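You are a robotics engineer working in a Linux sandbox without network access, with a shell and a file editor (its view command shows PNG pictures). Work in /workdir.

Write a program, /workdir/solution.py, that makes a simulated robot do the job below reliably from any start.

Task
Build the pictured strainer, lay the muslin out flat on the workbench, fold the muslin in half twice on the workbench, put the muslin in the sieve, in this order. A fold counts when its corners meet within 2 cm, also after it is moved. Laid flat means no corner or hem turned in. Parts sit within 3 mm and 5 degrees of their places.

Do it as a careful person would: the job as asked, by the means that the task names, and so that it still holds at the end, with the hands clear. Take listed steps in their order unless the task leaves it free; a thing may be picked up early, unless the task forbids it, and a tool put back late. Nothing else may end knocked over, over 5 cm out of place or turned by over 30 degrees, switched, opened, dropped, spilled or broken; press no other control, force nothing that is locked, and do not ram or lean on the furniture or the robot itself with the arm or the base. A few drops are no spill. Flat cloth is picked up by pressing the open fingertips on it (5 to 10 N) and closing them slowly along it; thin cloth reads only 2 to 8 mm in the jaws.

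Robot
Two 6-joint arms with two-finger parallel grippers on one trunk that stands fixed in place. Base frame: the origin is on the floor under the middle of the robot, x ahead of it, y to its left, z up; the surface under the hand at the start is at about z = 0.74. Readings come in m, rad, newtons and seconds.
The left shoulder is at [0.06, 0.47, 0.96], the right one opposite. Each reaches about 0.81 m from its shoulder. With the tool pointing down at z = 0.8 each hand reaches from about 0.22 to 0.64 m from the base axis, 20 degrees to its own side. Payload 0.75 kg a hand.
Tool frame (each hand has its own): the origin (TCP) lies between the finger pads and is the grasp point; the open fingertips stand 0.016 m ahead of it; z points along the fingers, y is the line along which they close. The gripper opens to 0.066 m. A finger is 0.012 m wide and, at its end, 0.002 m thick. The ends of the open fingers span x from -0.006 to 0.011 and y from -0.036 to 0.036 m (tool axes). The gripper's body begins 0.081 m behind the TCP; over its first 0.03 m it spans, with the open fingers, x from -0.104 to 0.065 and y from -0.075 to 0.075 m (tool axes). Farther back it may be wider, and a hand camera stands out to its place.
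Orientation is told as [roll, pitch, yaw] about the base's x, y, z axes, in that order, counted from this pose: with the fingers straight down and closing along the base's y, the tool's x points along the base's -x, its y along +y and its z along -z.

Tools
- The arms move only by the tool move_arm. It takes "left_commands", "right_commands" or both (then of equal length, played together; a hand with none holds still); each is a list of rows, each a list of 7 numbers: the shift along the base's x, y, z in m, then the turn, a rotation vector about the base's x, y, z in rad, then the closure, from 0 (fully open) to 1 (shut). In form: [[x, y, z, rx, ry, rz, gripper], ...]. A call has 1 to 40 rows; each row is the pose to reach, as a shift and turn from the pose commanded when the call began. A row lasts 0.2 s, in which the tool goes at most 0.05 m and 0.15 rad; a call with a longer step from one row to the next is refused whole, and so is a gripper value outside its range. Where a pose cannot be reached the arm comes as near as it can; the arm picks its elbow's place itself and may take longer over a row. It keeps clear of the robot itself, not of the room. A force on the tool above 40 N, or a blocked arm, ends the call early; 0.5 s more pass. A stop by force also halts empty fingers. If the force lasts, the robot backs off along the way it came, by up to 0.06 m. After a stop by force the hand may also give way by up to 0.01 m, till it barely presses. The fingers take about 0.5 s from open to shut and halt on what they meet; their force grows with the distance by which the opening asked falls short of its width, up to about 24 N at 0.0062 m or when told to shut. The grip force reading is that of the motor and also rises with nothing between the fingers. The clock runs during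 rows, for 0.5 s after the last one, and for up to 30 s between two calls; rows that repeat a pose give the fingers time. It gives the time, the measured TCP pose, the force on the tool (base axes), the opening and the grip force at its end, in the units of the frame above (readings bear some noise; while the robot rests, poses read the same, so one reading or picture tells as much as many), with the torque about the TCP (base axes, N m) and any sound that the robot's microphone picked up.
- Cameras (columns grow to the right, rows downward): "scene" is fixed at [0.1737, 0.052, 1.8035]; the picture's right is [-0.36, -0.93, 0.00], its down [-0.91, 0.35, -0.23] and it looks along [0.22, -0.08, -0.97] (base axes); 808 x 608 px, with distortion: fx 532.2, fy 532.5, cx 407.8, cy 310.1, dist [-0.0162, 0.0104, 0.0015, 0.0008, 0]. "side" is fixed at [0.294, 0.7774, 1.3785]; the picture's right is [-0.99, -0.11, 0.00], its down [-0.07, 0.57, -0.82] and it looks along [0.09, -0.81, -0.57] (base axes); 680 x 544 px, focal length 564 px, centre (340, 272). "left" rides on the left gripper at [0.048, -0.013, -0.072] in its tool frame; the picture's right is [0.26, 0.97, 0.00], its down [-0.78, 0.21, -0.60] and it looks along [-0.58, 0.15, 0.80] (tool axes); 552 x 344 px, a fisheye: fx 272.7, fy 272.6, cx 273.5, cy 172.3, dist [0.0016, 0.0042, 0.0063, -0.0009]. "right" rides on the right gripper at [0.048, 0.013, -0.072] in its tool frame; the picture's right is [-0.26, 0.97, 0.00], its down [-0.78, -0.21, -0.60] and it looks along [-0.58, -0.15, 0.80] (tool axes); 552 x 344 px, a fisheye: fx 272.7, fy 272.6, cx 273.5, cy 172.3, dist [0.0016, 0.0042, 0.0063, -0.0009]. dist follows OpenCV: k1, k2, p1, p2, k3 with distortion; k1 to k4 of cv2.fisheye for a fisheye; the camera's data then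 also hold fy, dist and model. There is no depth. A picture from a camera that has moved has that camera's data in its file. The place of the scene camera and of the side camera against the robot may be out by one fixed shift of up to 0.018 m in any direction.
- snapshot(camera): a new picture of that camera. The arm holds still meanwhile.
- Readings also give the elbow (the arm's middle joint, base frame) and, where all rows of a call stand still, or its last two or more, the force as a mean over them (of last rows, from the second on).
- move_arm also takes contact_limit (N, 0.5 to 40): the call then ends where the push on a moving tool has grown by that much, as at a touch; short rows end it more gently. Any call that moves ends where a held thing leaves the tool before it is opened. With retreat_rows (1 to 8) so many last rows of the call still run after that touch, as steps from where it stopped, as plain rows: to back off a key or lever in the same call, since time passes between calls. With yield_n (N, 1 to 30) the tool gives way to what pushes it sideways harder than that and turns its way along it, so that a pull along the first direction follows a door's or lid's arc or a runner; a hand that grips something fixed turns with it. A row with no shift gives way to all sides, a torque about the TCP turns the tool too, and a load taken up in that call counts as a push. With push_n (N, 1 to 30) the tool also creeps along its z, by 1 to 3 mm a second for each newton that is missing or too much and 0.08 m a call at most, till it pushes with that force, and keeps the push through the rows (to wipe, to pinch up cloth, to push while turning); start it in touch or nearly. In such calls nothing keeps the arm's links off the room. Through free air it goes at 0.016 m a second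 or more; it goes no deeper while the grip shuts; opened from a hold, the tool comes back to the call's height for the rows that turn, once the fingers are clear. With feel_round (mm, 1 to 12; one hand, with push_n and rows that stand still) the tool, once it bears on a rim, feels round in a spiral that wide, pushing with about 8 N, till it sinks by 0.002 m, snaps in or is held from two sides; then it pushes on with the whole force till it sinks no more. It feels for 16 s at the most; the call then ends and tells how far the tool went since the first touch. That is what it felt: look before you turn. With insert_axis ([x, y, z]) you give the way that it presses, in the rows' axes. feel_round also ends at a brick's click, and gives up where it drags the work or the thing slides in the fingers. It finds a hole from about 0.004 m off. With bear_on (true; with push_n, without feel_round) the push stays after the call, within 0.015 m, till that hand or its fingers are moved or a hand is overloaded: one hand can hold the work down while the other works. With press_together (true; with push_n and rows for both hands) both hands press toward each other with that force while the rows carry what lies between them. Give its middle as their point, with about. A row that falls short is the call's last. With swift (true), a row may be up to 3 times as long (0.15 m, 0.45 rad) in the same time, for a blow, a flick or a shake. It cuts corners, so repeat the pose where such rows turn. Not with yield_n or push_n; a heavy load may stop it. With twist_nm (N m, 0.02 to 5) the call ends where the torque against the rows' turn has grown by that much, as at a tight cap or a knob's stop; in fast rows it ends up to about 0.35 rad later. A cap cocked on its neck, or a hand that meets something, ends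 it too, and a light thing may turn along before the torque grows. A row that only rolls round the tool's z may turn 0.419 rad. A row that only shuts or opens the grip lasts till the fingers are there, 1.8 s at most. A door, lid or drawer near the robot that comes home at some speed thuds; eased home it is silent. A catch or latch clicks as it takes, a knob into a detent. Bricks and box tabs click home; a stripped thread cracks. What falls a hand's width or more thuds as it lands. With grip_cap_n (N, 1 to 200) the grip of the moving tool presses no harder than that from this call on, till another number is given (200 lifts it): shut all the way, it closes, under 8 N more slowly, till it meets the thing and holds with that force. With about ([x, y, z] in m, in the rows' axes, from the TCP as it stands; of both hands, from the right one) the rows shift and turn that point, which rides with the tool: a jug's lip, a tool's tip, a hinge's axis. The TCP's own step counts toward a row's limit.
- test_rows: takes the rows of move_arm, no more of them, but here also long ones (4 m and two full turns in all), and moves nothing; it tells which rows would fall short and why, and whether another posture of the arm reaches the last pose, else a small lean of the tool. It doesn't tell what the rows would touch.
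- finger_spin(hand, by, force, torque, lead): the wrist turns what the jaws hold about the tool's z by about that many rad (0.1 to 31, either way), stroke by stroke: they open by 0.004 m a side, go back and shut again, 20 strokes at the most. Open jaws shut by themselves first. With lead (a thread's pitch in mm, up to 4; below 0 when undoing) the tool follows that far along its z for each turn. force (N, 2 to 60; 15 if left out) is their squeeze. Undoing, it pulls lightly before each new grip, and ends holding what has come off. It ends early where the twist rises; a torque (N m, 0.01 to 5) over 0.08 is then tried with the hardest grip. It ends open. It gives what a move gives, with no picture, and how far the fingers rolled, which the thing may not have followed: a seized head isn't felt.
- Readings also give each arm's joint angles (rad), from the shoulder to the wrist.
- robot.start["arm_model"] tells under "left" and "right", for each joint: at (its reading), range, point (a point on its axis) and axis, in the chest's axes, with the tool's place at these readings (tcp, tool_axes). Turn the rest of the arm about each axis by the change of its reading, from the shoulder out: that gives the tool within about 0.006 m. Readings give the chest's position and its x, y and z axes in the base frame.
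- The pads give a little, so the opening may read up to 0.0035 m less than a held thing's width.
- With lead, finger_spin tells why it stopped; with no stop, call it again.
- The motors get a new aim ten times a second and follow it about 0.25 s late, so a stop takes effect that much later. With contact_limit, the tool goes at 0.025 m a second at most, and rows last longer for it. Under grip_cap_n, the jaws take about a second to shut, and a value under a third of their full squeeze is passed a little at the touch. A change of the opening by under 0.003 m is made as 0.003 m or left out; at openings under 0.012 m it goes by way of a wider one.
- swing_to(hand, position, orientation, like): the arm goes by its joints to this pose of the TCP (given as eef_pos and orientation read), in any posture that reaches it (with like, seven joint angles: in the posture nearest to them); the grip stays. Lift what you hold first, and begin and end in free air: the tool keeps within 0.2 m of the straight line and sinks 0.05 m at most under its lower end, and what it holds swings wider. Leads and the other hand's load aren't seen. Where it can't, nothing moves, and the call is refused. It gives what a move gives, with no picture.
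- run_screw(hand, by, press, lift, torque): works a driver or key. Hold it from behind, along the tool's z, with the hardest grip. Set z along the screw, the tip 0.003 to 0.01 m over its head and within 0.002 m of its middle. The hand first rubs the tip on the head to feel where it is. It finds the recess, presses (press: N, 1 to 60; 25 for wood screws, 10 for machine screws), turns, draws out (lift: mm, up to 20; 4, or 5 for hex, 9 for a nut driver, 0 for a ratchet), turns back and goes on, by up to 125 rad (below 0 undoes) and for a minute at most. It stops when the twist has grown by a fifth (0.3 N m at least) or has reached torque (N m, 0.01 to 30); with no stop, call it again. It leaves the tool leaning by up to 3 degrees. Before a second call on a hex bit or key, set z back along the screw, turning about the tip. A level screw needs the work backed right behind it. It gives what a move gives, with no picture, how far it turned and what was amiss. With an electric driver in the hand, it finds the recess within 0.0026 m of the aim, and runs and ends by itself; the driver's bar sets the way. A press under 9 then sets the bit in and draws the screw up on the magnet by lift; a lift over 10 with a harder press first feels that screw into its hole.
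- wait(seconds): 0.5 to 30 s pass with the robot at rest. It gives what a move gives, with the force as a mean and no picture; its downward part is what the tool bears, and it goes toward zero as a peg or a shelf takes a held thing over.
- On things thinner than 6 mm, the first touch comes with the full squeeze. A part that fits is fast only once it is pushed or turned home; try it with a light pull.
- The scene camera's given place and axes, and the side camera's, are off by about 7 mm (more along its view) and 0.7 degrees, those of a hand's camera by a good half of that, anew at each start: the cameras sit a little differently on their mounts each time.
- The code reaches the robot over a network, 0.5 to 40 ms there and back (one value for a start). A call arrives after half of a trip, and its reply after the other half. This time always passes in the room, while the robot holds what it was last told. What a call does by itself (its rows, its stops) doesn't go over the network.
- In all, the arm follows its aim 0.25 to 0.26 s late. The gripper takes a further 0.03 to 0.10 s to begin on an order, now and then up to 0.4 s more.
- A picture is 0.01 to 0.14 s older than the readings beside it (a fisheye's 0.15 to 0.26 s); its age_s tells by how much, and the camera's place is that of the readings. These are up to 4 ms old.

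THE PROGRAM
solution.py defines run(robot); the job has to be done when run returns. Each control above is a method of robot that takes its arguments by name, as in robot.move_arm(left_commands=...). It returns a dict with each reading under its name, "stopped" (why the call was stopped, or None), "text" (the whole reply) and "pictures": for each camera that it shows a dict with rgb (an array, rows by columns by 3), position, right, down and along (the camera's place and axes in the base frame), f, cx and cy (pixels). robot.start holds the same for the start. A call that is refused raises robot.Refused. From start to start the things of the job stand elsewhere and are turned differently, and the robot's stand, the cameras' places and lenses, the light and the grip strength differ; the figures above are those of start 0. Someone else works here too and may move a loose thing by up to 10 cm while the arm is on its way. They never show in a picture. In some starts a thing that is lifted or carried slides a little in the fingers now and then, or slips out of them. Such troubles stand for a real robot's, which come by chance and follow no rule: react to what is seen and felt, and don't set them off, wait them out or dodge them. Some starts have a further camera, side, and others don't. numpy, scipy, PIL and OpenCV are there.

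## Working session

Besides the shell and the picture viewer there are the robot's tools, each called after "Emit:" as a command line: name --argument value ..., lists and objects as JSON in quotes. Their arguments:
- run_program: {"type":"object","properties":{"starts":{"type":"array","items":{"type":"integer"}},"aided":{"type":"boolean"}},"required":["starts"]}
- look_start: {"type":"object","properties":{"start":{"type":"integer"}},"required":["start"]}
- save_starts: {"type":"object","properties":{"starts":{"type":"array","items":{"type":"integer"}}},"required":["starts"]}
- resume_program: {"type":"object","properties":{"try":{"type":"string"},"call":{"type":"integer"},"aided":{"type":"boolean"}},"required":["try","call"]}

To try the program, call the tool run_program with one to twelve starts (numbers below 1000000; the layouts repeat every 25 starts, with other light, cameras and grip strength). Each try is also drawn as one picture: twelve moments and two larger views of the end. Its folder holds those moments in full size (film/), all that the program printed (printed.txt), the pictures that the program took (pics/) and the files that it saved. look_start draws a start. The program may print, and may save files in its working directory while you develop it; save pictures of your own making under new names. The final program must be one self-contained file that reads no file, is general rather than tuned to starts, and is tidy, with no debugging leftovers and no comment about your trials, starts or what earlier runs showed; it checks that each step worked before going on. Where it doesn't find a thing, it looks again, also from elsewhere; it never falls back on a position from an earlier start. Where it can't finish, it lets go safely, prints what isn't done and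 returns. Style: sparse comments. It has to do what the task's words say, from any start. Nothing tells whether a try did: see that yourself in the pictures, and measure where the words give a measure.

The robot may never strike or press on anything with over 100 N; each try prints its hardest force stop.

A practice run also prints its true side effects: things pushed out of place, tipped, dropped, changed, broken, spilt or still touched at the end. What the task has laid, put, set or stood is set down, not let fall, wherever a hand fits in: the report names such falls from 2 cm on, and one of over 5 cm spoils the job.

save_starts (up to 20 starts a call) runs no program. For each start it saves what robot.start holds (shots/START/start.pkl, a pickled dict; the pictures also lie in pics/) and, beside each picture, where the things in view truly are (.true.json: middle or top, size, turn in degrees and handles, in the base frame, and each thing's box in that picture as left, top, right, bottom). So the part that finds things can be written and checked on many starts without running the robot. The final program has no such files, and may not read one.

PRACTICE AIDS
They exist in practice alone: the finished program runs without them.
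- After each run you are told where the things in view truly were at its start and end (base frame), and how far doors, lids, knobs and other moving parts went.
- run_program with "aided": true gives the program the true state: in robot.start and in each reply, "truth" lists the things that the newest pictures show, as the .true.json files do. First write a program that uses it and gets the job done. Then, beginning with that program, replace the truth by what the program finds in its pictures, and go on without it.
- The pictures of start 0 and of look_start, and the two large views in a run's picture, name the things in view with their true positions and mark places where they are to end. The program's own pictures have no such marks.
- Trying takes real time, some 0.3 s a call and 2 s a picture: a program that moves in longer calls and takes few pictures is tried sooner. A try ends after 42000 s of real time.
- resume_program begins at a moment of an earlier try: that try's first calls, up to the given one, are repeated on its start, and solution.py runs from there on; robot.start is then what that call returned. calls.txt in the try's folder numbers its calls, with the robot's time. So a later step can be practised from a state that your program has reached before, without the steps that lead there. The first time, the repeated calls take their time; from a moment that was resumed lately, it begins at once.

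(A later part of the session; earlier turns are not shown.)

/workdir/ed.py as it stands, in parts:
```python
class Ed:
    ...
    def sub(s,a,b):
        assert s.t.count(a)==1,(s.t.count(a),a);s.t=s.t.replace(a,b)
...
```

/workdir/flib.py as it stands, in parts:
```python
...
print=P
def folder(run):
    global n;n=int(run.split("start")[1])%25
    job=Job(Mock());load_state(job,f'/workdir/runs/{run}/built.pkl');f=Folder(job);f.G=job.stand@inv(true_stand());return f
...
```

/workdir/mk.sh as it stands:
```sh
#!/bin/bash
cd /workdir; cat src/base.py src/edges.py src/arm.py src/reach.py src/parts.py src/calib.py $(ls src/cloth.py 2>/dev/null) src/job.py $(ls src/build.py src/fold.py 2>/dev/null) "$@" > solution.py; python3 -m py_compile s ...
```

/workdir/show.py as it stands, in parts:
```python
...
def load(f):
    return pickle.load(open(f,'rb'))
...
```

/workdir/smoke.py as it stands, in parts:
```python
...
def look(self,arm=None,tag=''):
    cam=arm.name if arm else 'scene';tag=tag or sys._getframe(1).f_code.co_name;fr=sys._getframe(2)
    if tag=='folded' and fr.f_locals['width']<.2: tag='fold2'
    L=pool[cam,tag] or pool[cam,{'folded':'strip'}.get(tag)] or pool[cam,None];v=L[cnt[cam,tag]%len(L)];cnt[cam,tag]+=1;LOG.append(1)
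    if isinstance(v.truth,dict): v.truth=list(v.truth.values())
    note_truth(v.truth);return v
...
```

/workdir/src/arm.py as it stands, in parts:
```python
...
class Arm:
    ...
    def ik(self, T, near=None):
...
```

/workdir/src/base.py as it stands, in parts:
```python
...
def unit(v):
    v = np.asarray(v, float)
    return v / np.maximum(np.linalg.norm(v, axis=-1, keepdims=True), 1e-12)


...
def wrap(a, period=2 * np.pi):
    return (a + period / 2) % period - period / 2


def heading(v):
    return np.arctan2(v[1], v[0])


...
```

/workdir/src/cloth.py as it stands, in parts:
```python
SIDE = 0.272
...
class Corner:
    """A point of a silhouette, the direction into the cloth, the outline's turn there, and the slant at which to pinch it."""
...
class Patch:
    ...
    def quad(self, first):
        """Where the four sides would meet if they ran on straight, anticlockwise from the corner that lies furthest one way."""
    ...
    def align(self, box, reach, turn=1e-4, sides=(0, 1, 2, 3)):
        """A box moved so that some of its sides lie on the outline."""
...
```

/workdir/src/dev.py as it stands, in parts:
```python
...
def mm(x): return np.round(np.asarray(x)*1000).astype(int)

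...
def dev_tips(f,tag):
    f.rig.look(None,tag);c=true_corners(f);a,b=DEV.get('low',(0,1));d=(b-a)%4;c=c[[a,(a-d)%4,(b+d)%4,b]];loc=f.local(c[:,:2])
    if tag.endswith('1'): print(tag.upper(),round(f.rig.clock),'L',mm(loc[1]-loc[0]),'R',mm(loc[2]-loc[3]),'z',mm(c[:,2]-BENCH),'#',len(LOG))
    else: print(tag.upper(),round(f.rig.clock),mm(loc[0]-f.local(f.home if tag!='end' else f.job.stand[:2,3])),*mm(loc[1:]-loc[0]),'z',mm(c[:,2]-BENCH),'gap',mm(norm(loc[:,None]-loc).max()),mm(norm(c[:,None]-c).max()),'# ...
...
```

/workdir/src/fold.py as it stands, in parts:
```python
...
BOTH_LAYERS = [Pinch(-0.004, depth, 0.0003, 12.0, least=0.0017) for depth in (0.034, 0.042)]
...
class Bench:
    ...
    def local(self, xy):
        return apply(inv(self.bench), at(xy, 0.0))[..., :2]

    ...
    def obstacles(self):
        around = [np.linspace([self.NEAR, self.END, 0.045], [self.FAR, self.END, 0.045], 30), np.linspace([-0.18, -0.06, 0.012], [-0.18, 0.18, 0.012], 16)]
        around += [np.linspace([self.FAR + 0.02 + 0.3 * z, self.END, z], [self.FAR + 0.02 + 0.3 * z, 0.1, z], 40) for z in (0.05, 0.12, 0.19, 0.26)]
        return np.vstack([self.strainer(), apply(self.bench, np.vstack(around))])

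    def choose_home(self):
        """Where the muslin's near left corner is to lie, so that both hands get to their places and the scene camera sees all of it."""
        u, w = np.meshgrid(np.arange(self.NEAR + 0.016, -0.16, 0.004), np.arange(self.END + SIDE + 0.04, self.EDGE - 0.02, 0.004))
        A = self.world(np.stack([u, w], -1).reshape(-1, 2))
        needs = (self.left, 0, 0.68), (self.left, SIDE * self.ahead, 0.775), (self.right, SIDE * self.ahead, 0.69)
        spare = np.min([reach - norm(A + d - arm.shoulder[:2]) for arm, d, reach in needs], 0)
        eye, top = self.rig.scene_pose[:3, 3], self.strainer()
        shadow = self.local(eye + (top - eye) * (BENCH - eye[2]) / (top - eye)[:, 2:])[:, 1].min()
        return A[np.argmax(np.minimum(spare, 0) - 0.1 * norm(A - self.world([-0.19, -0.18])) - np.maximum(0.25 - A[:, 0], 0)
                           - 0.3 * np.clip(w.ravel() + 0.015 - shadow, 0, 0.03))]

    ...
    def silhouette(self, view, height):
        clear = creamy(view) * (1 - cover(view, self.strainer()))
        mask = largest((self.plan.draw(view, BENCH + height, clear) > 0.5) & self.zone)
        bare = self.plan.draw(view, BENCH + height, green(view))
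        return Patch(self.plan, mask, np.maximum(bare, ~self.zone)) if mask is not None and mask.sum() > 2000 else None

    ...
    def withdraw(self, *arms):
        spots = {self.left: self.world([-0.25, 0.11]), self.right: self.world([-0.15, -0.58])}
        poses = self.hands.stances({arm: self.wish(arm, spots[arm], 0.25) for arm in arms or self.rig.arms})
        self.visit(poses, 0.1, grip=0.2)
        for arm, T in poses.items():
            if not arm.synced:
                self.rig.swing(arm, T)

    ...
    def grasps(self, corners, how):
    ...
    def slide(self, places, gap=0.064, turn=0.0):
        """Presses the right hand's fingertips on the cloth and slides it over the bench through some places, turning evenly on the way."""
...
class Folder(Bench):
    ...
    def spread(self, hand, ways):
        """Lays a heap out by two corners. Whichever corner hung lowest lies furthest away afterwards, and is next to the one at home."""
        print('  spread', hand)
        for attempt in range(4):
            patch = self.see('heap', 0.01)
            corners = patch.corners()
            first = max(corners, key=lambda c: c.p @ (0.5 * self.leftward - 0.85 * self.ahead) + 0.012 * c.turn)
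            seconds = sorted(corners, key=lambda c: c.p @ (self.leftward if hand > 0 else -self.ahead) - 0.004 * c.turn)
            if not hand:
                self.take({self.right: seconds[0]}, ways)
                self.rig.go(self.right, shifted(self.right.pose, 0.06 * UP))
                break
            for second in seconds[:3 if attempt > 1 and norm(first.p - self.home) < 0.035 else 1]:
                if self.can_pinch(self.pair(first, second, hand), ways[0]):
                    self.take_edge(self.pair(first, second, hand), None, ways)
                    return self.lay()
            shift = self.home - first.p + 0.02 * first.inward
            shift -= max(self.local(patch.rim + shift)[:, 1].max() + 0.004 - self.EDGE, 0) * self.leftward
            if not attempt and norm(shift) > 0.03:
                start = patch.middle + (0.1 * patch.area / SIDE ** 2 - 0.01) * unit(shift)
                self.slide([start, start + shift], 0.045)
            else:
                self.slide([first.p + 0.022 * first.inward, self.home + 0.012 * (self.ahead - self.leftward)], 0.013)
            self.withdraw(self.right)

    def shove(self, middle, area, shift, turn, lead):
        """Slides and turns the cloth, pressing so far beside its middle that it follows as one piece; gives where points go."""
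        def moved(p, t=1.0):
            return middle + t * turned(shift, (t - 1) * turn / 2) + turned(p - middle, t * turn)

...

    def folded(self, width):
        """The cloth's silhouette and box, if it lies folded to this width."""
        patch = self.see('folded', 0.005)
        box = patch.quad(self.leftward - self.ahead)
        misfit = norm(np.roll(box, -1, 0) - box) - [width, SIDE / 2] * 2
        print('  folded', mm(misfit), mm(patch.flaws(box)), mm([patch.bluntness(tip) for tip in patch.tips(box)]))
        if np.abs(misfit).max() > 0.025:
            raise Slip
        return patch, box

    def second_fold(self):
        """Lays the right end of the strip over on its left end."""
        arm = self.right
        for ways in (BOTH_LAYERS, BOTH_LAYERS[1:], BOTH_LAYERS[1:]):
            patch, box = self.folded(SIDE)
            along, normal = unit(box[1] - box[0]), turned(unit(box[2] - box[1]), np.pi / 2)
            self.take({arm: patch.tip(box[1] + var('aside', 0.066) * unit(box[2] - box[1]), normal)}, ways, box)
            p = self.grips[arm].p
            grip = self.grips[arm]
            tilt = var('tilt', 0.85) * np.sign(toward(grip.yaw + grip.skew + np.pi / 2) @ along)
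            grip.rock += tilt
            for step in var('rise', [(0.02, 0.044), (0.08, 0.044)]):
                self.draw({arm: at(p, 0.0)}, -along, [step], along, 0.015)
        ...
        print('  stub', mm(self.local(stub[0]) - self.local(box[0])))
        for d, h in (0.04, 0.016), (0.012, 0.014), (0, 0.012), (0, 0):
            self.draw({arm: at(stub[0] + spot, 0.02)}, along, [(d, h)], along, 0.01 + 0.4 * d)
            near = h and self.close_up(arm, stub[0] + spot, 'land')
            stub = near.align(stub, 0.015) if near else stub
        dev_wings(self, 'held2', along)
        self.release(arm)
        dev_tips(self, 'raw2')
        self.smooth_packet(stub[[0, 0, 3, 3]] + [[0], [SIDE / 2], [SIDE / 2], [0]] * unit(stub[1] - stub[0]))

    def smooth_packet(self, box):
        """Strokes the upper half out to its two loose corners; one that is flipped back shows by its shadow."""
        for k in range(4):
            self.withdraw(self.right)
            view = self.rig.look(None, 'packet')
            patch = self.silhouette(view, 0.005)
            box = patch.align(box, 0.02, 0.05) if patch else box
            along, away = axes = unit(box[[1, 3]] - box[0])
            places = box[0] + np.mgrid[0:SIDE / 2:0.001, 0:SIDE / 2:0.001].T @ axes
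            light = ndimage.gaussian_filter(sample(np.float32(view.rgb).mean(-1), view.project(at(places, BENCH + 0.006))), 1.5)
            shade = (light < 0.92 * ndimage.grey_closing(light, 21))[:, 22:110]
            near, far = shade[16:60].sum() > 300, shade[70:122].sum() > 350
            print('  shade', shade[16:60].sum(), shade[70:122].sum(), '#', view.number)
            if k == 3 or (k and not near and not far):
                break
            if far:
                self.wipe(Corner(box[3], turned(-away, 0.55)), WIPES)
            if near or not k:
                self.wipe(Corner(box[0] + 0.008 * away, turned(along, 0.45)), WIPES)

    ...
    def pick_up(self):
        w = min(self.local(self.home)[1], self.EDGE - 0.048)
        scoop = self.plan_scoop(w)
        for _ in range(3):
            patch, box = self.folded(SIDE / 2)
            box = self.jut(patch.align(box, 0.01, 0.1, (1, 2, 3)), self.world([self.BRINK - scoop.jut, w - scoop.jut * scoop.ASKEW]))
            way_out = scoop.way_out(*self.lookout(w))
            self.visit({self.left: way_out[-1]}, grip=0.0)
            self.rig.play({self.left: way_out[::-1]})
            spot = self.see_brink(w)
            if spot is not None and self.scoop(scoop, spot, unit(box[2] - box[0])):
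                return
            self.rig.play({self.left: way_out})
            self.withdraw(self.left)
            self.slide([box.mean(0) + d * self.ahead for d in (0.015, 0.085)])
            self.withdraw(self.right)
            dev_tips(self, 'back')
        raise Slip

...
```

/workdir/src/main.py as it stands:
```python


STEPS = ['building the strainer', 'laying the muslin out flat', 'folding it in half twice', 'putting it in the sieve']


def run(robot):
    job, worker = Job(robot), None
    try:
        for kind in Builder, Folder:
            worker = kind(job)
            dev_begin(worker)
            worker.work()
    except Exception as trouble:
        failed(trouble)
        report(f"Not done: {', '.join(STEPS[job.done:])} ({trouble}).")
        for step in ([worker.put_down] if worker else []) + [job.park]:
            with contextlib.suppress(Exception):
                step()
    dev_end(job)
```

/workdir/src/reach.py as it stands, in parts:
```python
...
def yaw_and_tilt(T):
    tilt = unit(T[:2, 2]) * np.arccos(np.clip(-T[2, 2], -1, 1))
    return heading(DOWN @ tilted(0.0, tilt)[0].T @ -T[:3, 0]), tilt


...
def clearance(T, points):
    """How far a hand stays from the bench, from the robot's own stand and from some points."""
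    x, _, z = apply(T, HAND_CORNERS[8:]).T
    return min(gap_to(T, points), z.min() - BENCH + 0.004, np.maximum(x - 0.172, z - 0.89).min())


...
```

```bash
cd /workdir && cat > t85.py <<'E'
from flib import *
for run in sorted(glob.glob('runs/076*/built.pkl')+glob.glob('runs/057*/built.pkl')):
    f=folder(run.split('/')[1]);arm=f.right;out=[]
    for dw in (-.02,0,.02):
        c=Corner(f.berth+.066*f.ahead-(SIDE-dw)*f.leftward,f.leftward)
        try: T,e=f.grasps({arm:c},BOTH_LAYERS[0])[arm]
        except Failure: out+=['none'];continue
        out+=[f's{np.degrees(wrap(heading(e)-heading(c.inward))):.0f} lean{yaw_and_tilt(T)[1]@f.ahead:.2f} x{mm(T[0,3])} cl{mm(clearance(T,f.hands.obstacles))}']
    print(run[14:16],mm(f.local(f.home)),*out,arm.ik(T).round(2))
E
python3 t85.py; grep -n -A14 "def awkward\|def reaches" src/arm.py; grep -n "^LOW\|^HIGH" src/arm.py; cat src/cloth.py
```

```text
25 [-196 -162] s0 lean-0.05 x362 cl49 s0 lean-0.05 x361 cl49 s0 lean-0.05 x360 cl49 [0.37 0.42 2.17 0.03 0.61 0.31]
26 [-216 -142] s0 lean-0.05 x375 cl49 s0 lean-0.05 x377 cl49 s0 lean0.00 x378 cl50 [ 0.33  0.42  2.15 -0.    0.57  0.41]
27 [-216 -238] none s0 lean0.00 x375 cl24 s0 lean0.00 x376 cl44 [ 0.67  0.56  1.87 -0.    0.71  0.72]
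31 [-216 -142] s0 lean-0.05 x371 cl49 s0 lean-0.05 x370 cl49 s0 lean-0.05 x369 cl49 [0.3  0.42 2.16 0.02 0.61 0.22]
34 [-208 -142] s0 lean-0.15 x298 cl47 s0 lean-0.15 x300 cl47 s0 lean-0.15 x302 cl47 [0.33 0.34 2.34 0.11 0.6  0.33]
37 [-216 -142] s0 lean-0.10 x324 cl48 s0 lean-0.10 x326 cl48 s0 lean-0.10 x328 cl48 [0.39 0.38 2.25 0.08 0.6  0.4 ]
41 [-216 -214] s0 lean0.00 x376 cl28 s0 lean0.00 x375 cl48 s0 lean0.00 x374 cl50 [ 0.66  0.54  1.9  -0.    0.7   0.61]
42 [-188 -182] s0 lean0.00 x421 cl50 s0 lean0.00 x419 cl50 s0 lean0.00 x417 cl50 [ 0.49  0.56  1.87 -0.    0.72  0.38]
45 [-192 -186] s0 lean0.00 x356 cl50 s0 lean0.00 x357 cl50 s0 lean0.00 x358 cl50 [ 0.7   0.53  1.93 -0.    0.68  0.75]
47 [-212 -154] s0 lean-0.10 x314 cl48 s0 lean-0.10 x316 cl48 s0 lean-0.10 x318 cl48 [0.45 0.37 2.26 0.09 0.59 0.48]
27 [-216 -238] none s0 lean0.00 x375 cl24 s0 lean0.00 x376 cl44 [ 0.67  0.56  1.87 -0.    0.72  0.72]
28 [-216 -142] s0 lean0.00 x411 cl50 s0 lean0.00 x410 cl50 s0 lean0.00 x410 cl50 [ 0.33  0.49  2.01 -0.    0.64  0.32]
30 [-192 -182] s0 lean0.00 x369 cl50 s0 lean0.00 x370 cl50 s0 lean0.00 x370 cl50 [ 0.66  0.54  1.91 -0.    0.69  0.68]
33 [-216 -158] s0 lean-0.05 x347 cl49 s0 lean-0.05 x348 cl49 s0 lean-0.05 x349 cl49 [0.43 0.41 2.18 0.04 0.6  0.44]
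36 [-204 -198] s0 lean0.00 x375 cl44 s0 lean0.00 x375 cl50 s0 lean0.00 x375 cl50 [ 0.64  0.54  1.91 -0.    0.69  0.63]
39 [-208 -198] s0 lean0.00 x369 cl44 s0 lean0.00 x369 cl50 s0 lean0.00 x369 cl50 [ 0.67  0.54  1.91 -0.    0.69  0.66]
44 [-204 -166] s0 lean-0.05 x361 cl49 s0 lean-0.05 x360 cl49 s0 lean-0.05 x360 cl49 [0.39 0.42 2.16 0.03 0.61 0.35]
77:    def reaches(self, T, margin=0.0):
78-        q = self.ik(T) - self.errors
79-        return bool(np.all(q > LOW + margin) and np.all(q < HIGH - margin) and (q[4] > 0.3 or abs(np.sin(q[3]) * np.sin(q[4])) < 0.04))
80-
81:    def awkward(self, R, p):
82-        """A cost for each of many poses: infinite out of range, and growing as the wrist straightens out of the arm's plane."""
83-        w = p - R @ (PAD + [0, 0, HAND]) - self.shoulder
84-        bend = np.arccos(np.clip((norm(w) ** 2 - UPPER ** 2 - FORE ** 2) / (2 * UPPER * FORE), -1, 1))
85-        lift = np.arctan2(norm(w[:, :2]), w[:, 2]) - np.arctan2(FORE * np.sin(bend), UPPER + FORE * np.cos(bend))
86-        out = at(unit(w[:, :2]), 0.0)
87-        forearm = np.sin(lift + bend)[:, None] * out + np.cos(lift + bend)[:, None] * UP
88-        across = np.cross(UP, out)
89-        aside, under, along = (np.sum(R[:, :, 2] * axis, -1) for axis in (across, np.cross(across, forearm), forearm))
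90-        pitch, roll = np.arccos(np.clip(along, -1, 1)), np.abs(np.arctan2(aside, under))
91-        fine = (lift - KINK - self.errors[1] < HIGH[1]) & (pitch < HIGH[4] - 0.1) & (((pitch > 0.38) & (roll < 1.9)) | (np.abs(aside) < 0.012))
92-        return np.where(fine, np.maximum(0.6 - pitch, 0) + 0.3 * np.maximum(roll - 0.8, 0), np.inf)
93-
94-    @property
95-    def pose(self):
5:LOW = np.array([-2.9, -1.7, 0.45, -2.9, -1.7, -2.9])
6:HIGH = np.array([2.9, 1.19, 2.95, 2.9, 2.1, 2.9])


SIDE = 0.272


def cross(a, b):
    return a[..., 0] * b[..., 1] - a[..., 1] * b[..., 0]


def turned(v, a):
    return v @ spin(2, a)[:2, :2].T


def line_through(points):
    fit = cv2.fitLine(np.float32(points * 1000), cv2.DIST_L1, 0, 0.01, 0.01).ravel().astype(float)
    return fit[2:] / 1000, fit[:2]


def meeting(first, second):
    (p, d), (q, e) = first, second
    return p + d * cross(q - p, e) / (cross(d, e) or 1e-9)


def creamy(view):
    """How much each pixel looks like the muslin rather than the bench, the wood or the robot."""
    a, b, light = tints(view).transpose(2, 0, 1)
    return ramp(a, 0.04, 0.18) * ramp(a - 0.5 * b, 0.44, 0.36) * ramp(light - 3 * b, -1.1, -0.7)


def green(view):
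    return ramp(tints(view)[..., 0], 0.13, 0.07)


def largest(mask):
    labels, n = ndimage.label(cv2.morphologyEx(mask.astype(np.uint8), cv2.MORPH_OPEN, np.ones((3, 3), np.uint8)))
    return ndimage.binary_fill_holes(labels == 1 + np.argmax(np.bincount(labels.ravel())[1:])) if n else None


class Corner:
    """A point of a silhouette, the direction into the cloth, the outline's turn there, and the slant at which to pinch it."""

    def __init__(self, p, inward, turn=np.pi / 2, slant=0.0):
        self.p, self.inward, self.turn, self.slant = p, inward, turn, slant

    def slanted(self, slant):
        return Corner(self.p, self.inward, self.turn, slant)


class Patch:
    """The muslin's silhouette, as an anticlockwise line of points a millimetre apart; free marks those beside bare bench."""

    def __init__(self, plan, mask, bare):
        self.plan, self.mask, self.bare, self.area = plan, np.float32(mask), np.float32(bare * ~mask), mask.sum() * plan.step ** 2
        self.middle = plan.world(np.argwhere(mask).mean(0)[::-1])
        rim = max(cv2.findContours(mask.astype(np.uint8), cv2.RETR_EXTERNAL, cv2.CHAIN_APPROX_NONE)[0], key=len)[:, 0]
        rim = ndimage.gaussian_filter1d(plan.world(rim), 1.5, axis=0, mode='wrap')
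        rim = rim if cross(rim, np.roll(rim, -1, 0)).sum() > 0 else rim[::-1]
        rim = np.vstack([rim, rim[:1]])
        run = np.r_[0, np.cumsum(norm(np.diff(rim, axis=0)))]
        self.rim = np.stack([np.interp(np.arange(0, run[-1], 0.001), run, rim[:, k]) for k in (0, 1)], -1)
        self.along = unit(np.roll(self.rim, -4, 0) - np.roll(self.rim, 4, 0))
        outside = self.rim + 0.005 * self.along[:, ::-1] * [1, -1]
        self.free = sample(self.bare, plan.cell(outside)[None], cv2.BORDER_CONSTANT)[0] > 0.5

    def corners(self, n=15, least=0.5):
        back, ahead = np.roll(self.rim, n, 0) - self.rim, np.roll(self.rim, -n, 0) - self.rim
        turn = np.arctan2(cross(-back, ahead), np.sum(-back * ahead, -1))
        peaks = np.flatnonzero((turn == ndimage.maximum_filter1d(turn, 2 * n - 5, mode='wrap')) & (turn > least))
        return [Corner(self.rim[i], unit(unit(back[i]) + unit(ahead[i])), turn[i]) for i in peaks]

    def edge(self, a, b, reach, trim=0.15):
        """The points of the outline that run along the middle of a line."""
        way = unit(b - a)
        share = (self.rim - a) @ way / norm(b - a)
        return self.rim[self.free & (np.abs(share - 0.5) < 0.5 - trim) & (np.abs(cross(way, self.rim - a)) < reach) & (self.along @ way > 0.8)]

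    def quad(self, first):
        """Where the four sides would meet if they ran on straight, anticlockwise from the corner that lies furthest one way."""
        box = cv2.boxPoints(cv2.minAreaRect(np.float32(self.rim * 1000))).astype(float) / 1000
        box = box if cross(box[1] - box[0], box[2] - box[1]) > 0 else box[::-1]
        box, lines = np.roll(box, -np.argmax(box @ first), 0), []
        for a, b in zip(box, np.roll(box, -1, 0)):
            points = self.edge(a, b, 0.05)
            lines.append(line_through(points if len(points) > 30 else np.array([a, b])))
        return np.array([meeting(lines[k], lines[k - 1]) for k in range(4)])

    def square(self, first):
        """The square that the cloth would fill if it lay flat, anticlockwise from the corner that lies furthest one way."""
        rim, out = self.rim[::3], self.along[::3, ::-1] * [1, -1]

        def place(axis):
            s = rim @ axis
            ends = s.min() + SIDE / 2, s.max() - SIDE / 2
            middles = np.arange(min(ends) - 0.02, max(ends) + 0.02, 0.002)
            beyond = np.abs(s - middles[:, None]) - SIDE / 2
            score = np.sum((np.abs(out @ axis) > 0.97) * (1 - 0.2 * out @ first) * np.exp(-(beyond / 0.004) ** 2) - (beyond > 0.007), 1)
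            return score.max(), middles[np.argmax(score)] * axis

        angles = np.radians(np.arange(180))
        scores, middles = zip(*map(place, toward(angles).T))
        k = np.argmax(np.add(scores[:90], scores[90:]))
        middle, axes = middles[k] + middles[k + 90], SIDE / 2 * toward(angles[[k, k + 90]]).T

        def shape(x):
            return np.array([[1 + x[3], x[5] + x[2]], [x[5] - x[2], 1 + x[4]]]) @ axes

        def beyond(x):
            return (np.abs((rim - middle - x[:2]) @ inv(shape(x))).max(1) - 1) * SIDE / 2

        x, _ = solve(beyond, np.zeros(6), [0.01, 0.01, 0.05, 0.01, 0.01, 0.006], np.full(len(rim), 8e3), 0.005)
        box = middle + x[:2] + np.array([[1, 1], [-1, 1], [-1, -1], [1, -1]]) @ shape(x)
        return np.roll(box, -np.argmax(box @ first), 0)

    def align(self, box, reach, turn=1e-4, sides=(0, 1, 2, 3)):
        """A box moved so that some of its sides lie on the outline."""
        rows, misses, middle = [np.zeros(3)], [0.0], box.mean(0)
        for k in sides:
            points, normal = self.edge(box[k], box[k - 3], reach, 0.07), turned(unit(box[k - 3] - box[k]), np.pi / 2)
            rows += [[*normal, cross(p - middle, normal)] for p in points]
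            misses += list((points - box[k]) @ normal)
        x, rows = np.zeros(3), np.array(rows)
        for scale in (reach, 0.005):
            x, _ = solve(lambda x: rows @ x - misses, x, [reach / 2, reach / 2, turn], np.full(len(rows), 2e4), scale)
        return middle + x[:2] + turned(box - middle, x[2])

    def flaws(self, box, reach=SIDE / 2):
        """For each corner of a box, the side of a square as large as what the cloth lacks or has too much near it."""
        cells = np.stack(np.meshgrid(*[np.arange(-0.02, reach, 0.001)] * 2), -1)
        depth, out = cells.min(-1), []
        for k, p in enumerate(box):
            sides = box[[k - 1, k - 3]] - p
            filled, bare = (sample(layer, self.plan.cell(p + cells @ unit(sides))) for layer in (self.mask, self.bare))
            wrong = bare * (depth > 0.003 + 0.02 * cells.max(-1)) + filled * (depth < -0.005)
            out.append(0.001 * np.sqrt(np.sum(wrong * np.all(cells < norm(sides) / 2, -1))))
        return np.array(out)

    def tip(self, p, inward):
        """The outermost point of the outline along a line through p."""
        return Corner(self.rim[np.argmin((self.rim - p) @ inward + 0.7 * np.abs(cross(inward, self.rim - p)))], inward)

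    def tips(self, quad):
        return [self.tip(p, unit(unit(quad[k - 1] - p) + unit(quad[k - 3] - p))) for k, p in enumerate(quad)]

    def bluntness(self, corner):
        """How far a corner stays short of where the hems on either side of it would meet."""
        around = np.roll(self.rim, -np.argmin(norm(self.rim - corner.p)), 0)
        return (corner.p - meeting(line_through(around[18:50]), line_through(around[-50:-18]))) @ corner.inward

    def confirm(self, corner, reach):
        """A corner from another picture, as this one has it if it shows it well."""
        seen = self.tip(corner.p, corner.inward)
        around = np.argmin(norm(self.rim - seen.p)) + np.arange(-5, 6)
        clear = norm(seen.p - corner.p) < reach and self.free[around % len(self.free)].mean() > 0.7
        return Corner(seen.p, corner.inward, corner.turn, corner.slant) if clear else corner
```

```bash
cd /workdir && python3 - <<'E'
import json,glob,numpy as np,collections
R=collections.defaultdict(list)
for n in range(25):
    T=[]
    for f in glob.glob(f'shots/{n}/pics/*.true.json'):
        d=json.load(open(f));T+=d if isinstance(d,list) else d.get('things',[])
    T={t['name']:t for t in T}
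    s=T.get('drip stand')
    if not s or 'centre' not in s: continue
    a=np.radians(s['yaw']+90);M=np.array([[np.cos(a),np.sin(a)],[-np.sin(a),np.cos(a)]])
    for k,t in T.items():
        c=t.get('centre') or t.get('top')
        if c is None: continue
        uw=M@(np.array(c[:2])-s['centre'][:2])
        if uw[1]<-.5: R[k].append((n,uw.round(3).tolist(),t.get('size'),t.get('foot_top_z'),round(t.get('yaw',0)-s['yaw']-90)))
for k,v in R.items(): print(k,len(v),v[:2])
E
```

```text
basket 14 [(0, [-0.105, -0.635], [0.16, 0.134, 0.05], [0.74, 0.79], -90), (2, [-0.113, -0.635], [0.16, 0.134, 0.05], [0.74, 0.79], -90)]
steel platter 7 [(6, [0.061, -0.636], [0.158, 0.132, 0.024], [0.74, 0.764], -90), (7, [0.071, -0.635], [0.158, 0.132, 0.024], [0.74, 0.764], -90)]
```

```bash
cd /workdir && python3 - <<'E'
from ed import *
with Ed('fold.py') as e:
    e.sub("np.linspace([self.NEAR, self.END, 0.045], [self.FAR, self.END, 0.045], 30)","np.linspace([self.NEAR, self.END - 0.01, 0.045], [self.FAR, self.END - 0.01, 0.045], 30)")
    e.sub("np.arange(self.END + SIDE + 0.04,","np.arange(self.END + SIDE + 0.052,")
    e.sub('''        self.smooth_packet(stub[[0, 0, 3, 3]] + [[0], [SIDE / 2], [SIDE / 2], [0]] * unit(stub[1] - stub[0]))

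''','''        box = self.comb(stub[[0, 0, 3, 3]] + [[0], [SIDE / 2], [SIDE / 2], [0]] * unit(stub[1] - stub[0]))
        dev_tips(self, 'comb')
        box = self.smooth_packet(box)
        dev_tips(self, 'wiped')
        self.comb(box, 0.105)

    def see_packet(self, box, tag='packet'):
        self.withdraw(self.right)
        view = self.rig.look(None, tag)
        patch = self.silhouette(view, 0.005)
        for reach in (0.025, 0.01) if patch else ():
            box = patch.align(box, reach, 0.1, (1, 2, 3))
        return view, box

    def comb(self, box, depth=0.09):
        """Lets the packet's loose corners hang over the bench's edge and draws them back, so that turned-in ones fall open."""
        turn = wrap(heading(self.ahead) - heading(box[2] - box[0]))
        if abs(turn) > 0.3:
            box = self.shove(box.mean(0), (SIDE / 2) ** 2, -0.025 * self.ahead - 0.035 * self.leftward, turn, 0.015)(box)
        box = self.see_packet(box, 'turned')[1]
        start, tip = box[2] + 0.055 * unit(box[0] - box[2]), self.local(box[0])[0]
        self.slide([start + (u - tip) * self.ahead for u in (tip, *[self.BRINK - depth] * 3, self.BRINK + 0.03)])
        return self.see_packet(box + (self.BRINK + 0.03 - tip) * self.ahead, 'combed')[1]

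''')
    e.sub('''            self.withdraw(self.right)
            view = self.rig.look(None, 'packet')
            patch = self.silhouette(view, 0.005)
            box = patch.align(box, 0.02, 0.05) if patch else box
''','''            view, box = self.see_packet(box)
''')
    e.sub('''            if k == 3 or (k and not near and not far):
                break
''','''            if k == 2 or (k and not near and not far):
                return box
''')
    e.sub('''            self.withdraw(self.right)
            patch, box = self.silhouette(self.rig.look(None, 'jut'), 0.005), moved(box)
            for reach in (0.025, 0.01) if patch else ():
                box = patch.align(box, reach, 0.1, (1, 2, 3))
''','''            box = self.see_packet(moved(box), 'jut')[1]
''')
    e.sub('''    def folded(self, width):''','''    def folded(self, width, first):''')
    e.sub('''box = patch.quad(self.leftward - self.ahead)''','''box = patch.quad(first)''')
    e.sub("self.folded(SIDE)","self.folded(SIDE, self.leftward - self.ahead)")
    e.sub("self.folded(SIDE / 2)","self.folded(SIDE / 2, 0.3 * self.leftward - self.ahead)")
E
cat src/var.py; cat smoke.py; sed -n 150,307p src/arm.py
```

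```text
try: VARS.update(aside=(.066,.078)[start_no()%2])
except Exception: pass
# runs the cloth pipeline on recorded pictures (by tag) with mock kinematics, to catch exceptions
from flib import *
import random,traceback,collections
os.makedirs('/tmp/mock_start0',exist_ok=True);os.chdir('/tmp/mock_start0')
run=sys.argv[1];f=folder(run);pool=collections.defaultdict(list)
for r in sys.argv[1:]:
    for v in snaps(r,[':']): pool[v.cam,v.tag].append(v);pool[v.cam,None].append(v)
cnt=collections.Counter()
def look(self,arm=None,tag=''):
    cam=arm.name if arm else 'scene';tag=tag or sys._getframe(1).f_code.co_name;fr=sys._getframe(2)
    if tag=='folded' and fr.f_locals['width']<.2: tag='fold2'
    L=pool[cam,tag] or pool[cam,{'folded':'strip'}.get(tag)] or pool[cam,None];v=L[cnt[cam,tag]%len(L)];cnt[cam,tag]+=1;LOG.append(1)
    if isinstance(v.truth,dict): v.truth=list(v.truth.values())
    note_truth(v.truth);return v
Rig.look=look;side=lambda *a:0;Rig.allows=lambda *a:True
OUT=[];print=lambda *a:OUT.append(' '.join(map(str,a)))
import flib;flib.print=print;flib.side=side;flib.save_state=lambda *a:0
job=f.job;job.calibrate=job.park;flib.Job=lambda r:job;Builder.legs=Builder.sieve=lambda s:None
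if os.environ.get('DO'):
    job.park();f.withdraw()
    try: exec(os.environ['DO'])
    except Exception: traceback.print_exc()
else: run_(job.rig.robot)
P(' '.join(o.split()[0] if not o.startswith(('FAIL','  SLIP')) and not os.environ.get('V') else '\n'+o[:300] for o in OUT))
    def hold(self, tip, yaw=None, lean=0.0, most=1.3):
        """Pose with the fingertips at a point and the closing line level, leaning out no more than the reach needs."""
        yaw = self.bearing(tip) if yaw is None else yaw
        out = 1.0 if abs(wrap(yaw - self.bearing(tip))) <= np.pi / 2 else -1.0
        for a in np.arange(lean, max(most, lean) + 0.001, 0.03):
            R = spin(2, yaw) @ spin(1, -out * a) @ DOWN
            T = frame(R, tip - TIP * R[:, 2])
            if self.reaches(T):
                break
        return T

    def body(self, q):
        """Balls that cover the arm and hand: middles and radii."""
        joints, T = self.chain(q)
        t = np.linspace(0, 1, 7)[:, None]
        hand = [[0, 0, 0], [0, 0, -0.05], [0, 0, -0.1], [0, 0, -0.15], [-0.08, 0, -0.1], [0.05, 0, -0.085],
                [0, 0.055, -0.1], [0, -0.055, -0.1]]
        balls = np.vstack([joints[0] + t * (joints[1] - joints[0]), joints[1] + t * (joints[2] - joints[1]), apply(T, hand)])
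        return balls, np.array([0.06] * 7 + [0.045] * 7 + [0.02, 0.04, 0.055, 0.05, 0.04, 0.025, 0.03, 0.03])

    def hides(self, eye, points, q=None):
        """Which points the arm hides from an eye."""
        balls, radii = self.body(self.q + self.errors if q is None else q)
        ray = np.asarray(points) - eye
        t = np.clip((balls - eye) @ ray.T / np.sum(ray * ray, -1), 0, 1)
        return np.any(norm(eye + t[..., None] * ray - balls[:, None]) < radii[:, None], 0)


class Rig:
    """Moves the arms and takes pictures."""

    def __init__(self, robot):
        self.robot = robot
        self.left, self.right = self.arms = Arm('left', robot.start), Arm('right', robot.start)
        self.scene_pose, self.halted = None, False

    def other(self, arm):
        return self.left if arm is self.right else self.right

    def take(self, reply):
        for arm in self.arms:
            arm.read(reply)
        return reply

    def play(self, plans, grips=None, forces=None, gain=0.8, **options):
        """Plays one pose a row for each arm in plans; grips and forces give its closures and pushes by row."""
        grips, forces = grips or {}, forces or {}
        aims = {arm: arm.commands(poses, forces.get(arm)) for arm, poses in plans.items()}
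        starts = {arm: arm.q for arm in plans}
        reply = self.send({arm: list(zip(aims[arm][0], grips.get(arm, [arm.grip] * len(plans[arm])))) for arm in plans}, **options)
        for arm, (_, goal, drag) in aims.items():
            free = gain and arm not in forces and not self.halted
            if free and arm.synced:
                arm.learn(starts[arm], goal, drag, gain)
            arm.drag = np.where(drag == 0, arm.drag, drag)
            if free and not arm.synced and np.all(drag[:3] != 0):
                arm.guess_aim(1.0)
        return reply

    def send(self, rows, dogged=False, swift=False):
        """Commands rows of pose and closure. It goes on after a row that falls short, and when dogged after a stop too."""
        done, count, stops, overreach = 0, len(next(iter(rows.values()))), 0, 0.0
        while done < count:
            part, owners = {arm: [(arm.aim, arm.grip)] for arm in rows}, []
            for i in range(done, count):
                steps = [apart(part[arm][-1][0], rows[arm][i][0]) for arm in rows]
                n = int(np.ceil(max(max(d / 0.049, w / 0.147, 1e-3) for d, w in steps) / (3 if swift else 1)))
                if len(owners) + n > 40:
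                    break
                for arm, way in part.items():
                    way += [(between(way[-1][0], rows[arm][i][0], j / n), rows[arm][i][1]) for j in range(1, n + 1)]
                owners += [i] * n
            commands = {arm.name + '_commands': [arm.row(*row) for row in way[1:]] for arm, way in part.items()}
            reply = self.take(self.robot.move_arm(**commands, **({'swift': True} if swift else {})))
            short = [arm for arm in rows if arm.name + ' hand out of reach' in reply['text']]
            self.halted = bool(reply['stopped'] or short)
            row = self.halted and re.search(r'row (\d+)', reply['stopped'] or reply['text'].split('out of reach')[1])
            last = min(int(row[1]), len(owners)) if row else len(owners)
            for arm, way in part.items():
                arm.aim, arm.grip = way[last]
                if reply['stopped'] or arm in short:
                    arm.guess_aim(0.0 if reply['stopped'] else 0.5, overreach)
            done, stops = owners[last - 1] + 1, stops + bool(reply['stopped'])
            overreach = min(overreach + 0.004 * ('is stretched' in reply['text']), 0.012)
            if stops > 8 * dogged:
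                break
        return reply

    def allows(self, arm, poses):
        """Whether the robot would follow these poses, which it doesn't where it comes too near itself."""
        rows = [arm.row(T, arm.grip) for T in arm.commands(poses)[0]]
        return 'would fall short' not in self.robot.test_rows(**{arm.name + '_commands': rows})['text']

    def swing(self, arm, T):
        """Goes to a pose by an absolute command, so that the commanded pose is known again."""
        aim = arm.commands([T])[0][0]
        q = arm.ik(T) * [-arm.side, 1, 1, -arm.side, 1, -arm.side]
        angles = Rotation.from_matrix(aim[:3, :3] @ DOWN).as_euler('xyz')
        self.take(self.robot.swing_to(hand=arm.name, position=aim[:3, 3].tolist(), orientation=angles.tolist(),
                                      like=np.insert(q, 2, 0.0).tolist()))
        arm.aim, arm.synced = aim, True

    def press(self, goals, newtons, rows=3):
        """Pushes straight down with hands that bear on something at about these poses."""
        forces = -UP * np.linspace(0, newtons, rows + 1)[1:, None]
        return self.play({arm: [T] * rows for arm, T in goals.items()}, forces={arm: forces for arm in goals})

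    def move(self, paths, step=0.04, grip=None, rest=0, **options):
        """Leads each arm in paths through its poses; the arms pass them together and ease into the last."""
        paths = {arm: [arm.pose, *poses] for arm, poses in paths.items()}
        count = len(next(iter(paths.values())))
        spans = [max(max(d / step, w / max(0.125, 3 * step - 0.02), 1e-6) for d, w in (apart(*p[i:i + 2]) for p in paths.values()))
                 for i in range(count - 1)]
        marks = np.r_[0, np.cumsum(spans)]
        ease = [e for e in (0.5, 0.12) if e < 0.7 * marks[-1] and e * step > 0.002]
        top = marks[-1] - (ease[0] if ease else 0)
        times = [*np.linspace(0, top, int(np.ceil(top)) + 1)[1:], *(marks[-1] - np.array([*ease[1:], 0] if ease else []))]
        times += [marks[-1]] * rest
        index = np.clip(np.searchsorted(marks, times) - 1, 0, count - 2)
        plans = {arm: [between(p[i], p[i + 1], (t - marks[i]) / spans[i]) for i, t in zip(index, times)]
                 for arm, p in paths.items()}
        return self.play(plans, None if grip is None else {arm: [grip] * len(times) for arm in plans}, **options)

    def go(self, arm, *poses, **options):
        return self.move({arm: poses}, **options)

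    def ease_down(self, arm, goal):
        """Comes down to a pose so that every joint arrives turning as it would on the further way down."""
        q = arm.ik(goal, arm.q)
        turn = arm.ik(shifted(goal, -0.012 * UP), q) - q
        turn += np.where(turn < -1e-4, -0.007, 0.007)
        return self.play({arm: [arm.fk(q - turn * t) for t in (1, 1, 1, 0.8, 0.6, 0.4, 0.25, 0.13, 0.05, 0)]}, gain=0.55)

    def settle(self, goals, within=0.001, tries=3):
        """Corrects what is left between the hands and their goals."""
        for _ in range(tries):
            off = {arm: [T] for arm, T in goals.items() if apart(arm.pose, T)[0] > within or apart(arm.pose, T)[1] > 12 * within}
            if not off:
                break
            self.move(off)

    def jaws(self, widths, rows=1, **options):
        """Opens or shuts hands to these widths, evenly over so many rows."""
        ramps = {arm: np.linspace(arm.grip, np.clip(1 - w / GAPE, 0, 1), rows + 1)[1:] for arm, w in widths.items()}
        return self.send({arm: [(arm.aim, g) for g in ramp] for arm, ramp in ramps.items()}, **options)

    def wait(self, seconds):
        return self.take(self.robot.wait(seconds=seconds))

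    def look(self, arm=None):
        """A picture from a hand's camera or the scene camera, with the camera's calibrated pose."""
        name = arm.name if arm else 'scene'
        view = View(self.robot.snapshot(camera=name)['pictures'][name])
        if arm:
            view.pose = arm.pose @ arm.mount
        elif self.scene_pose is not None:
            view.pose = self.scene_pose
        return view
```

```bash
cd /workdir && ./mk.sh src/dev.py src/var.py src/main.py && python3 smoke.py 076_start36 | tail -c 900; rm -f runs/057*/snap*.pkl; du -sh runs
```

```text
built state spread pinch stretch hang state spread pinch stretch hang state iron slide slide state pinch half half half half half land land land land held RAW1 folded pinch raised raised rolled left stub held2 RAW2 slide slide COMB shade shade shade WIPED slide slide FOLD2 stance folded slide jutted brink low scooped left UP DOWN END in DONE
1.6G	runs
```

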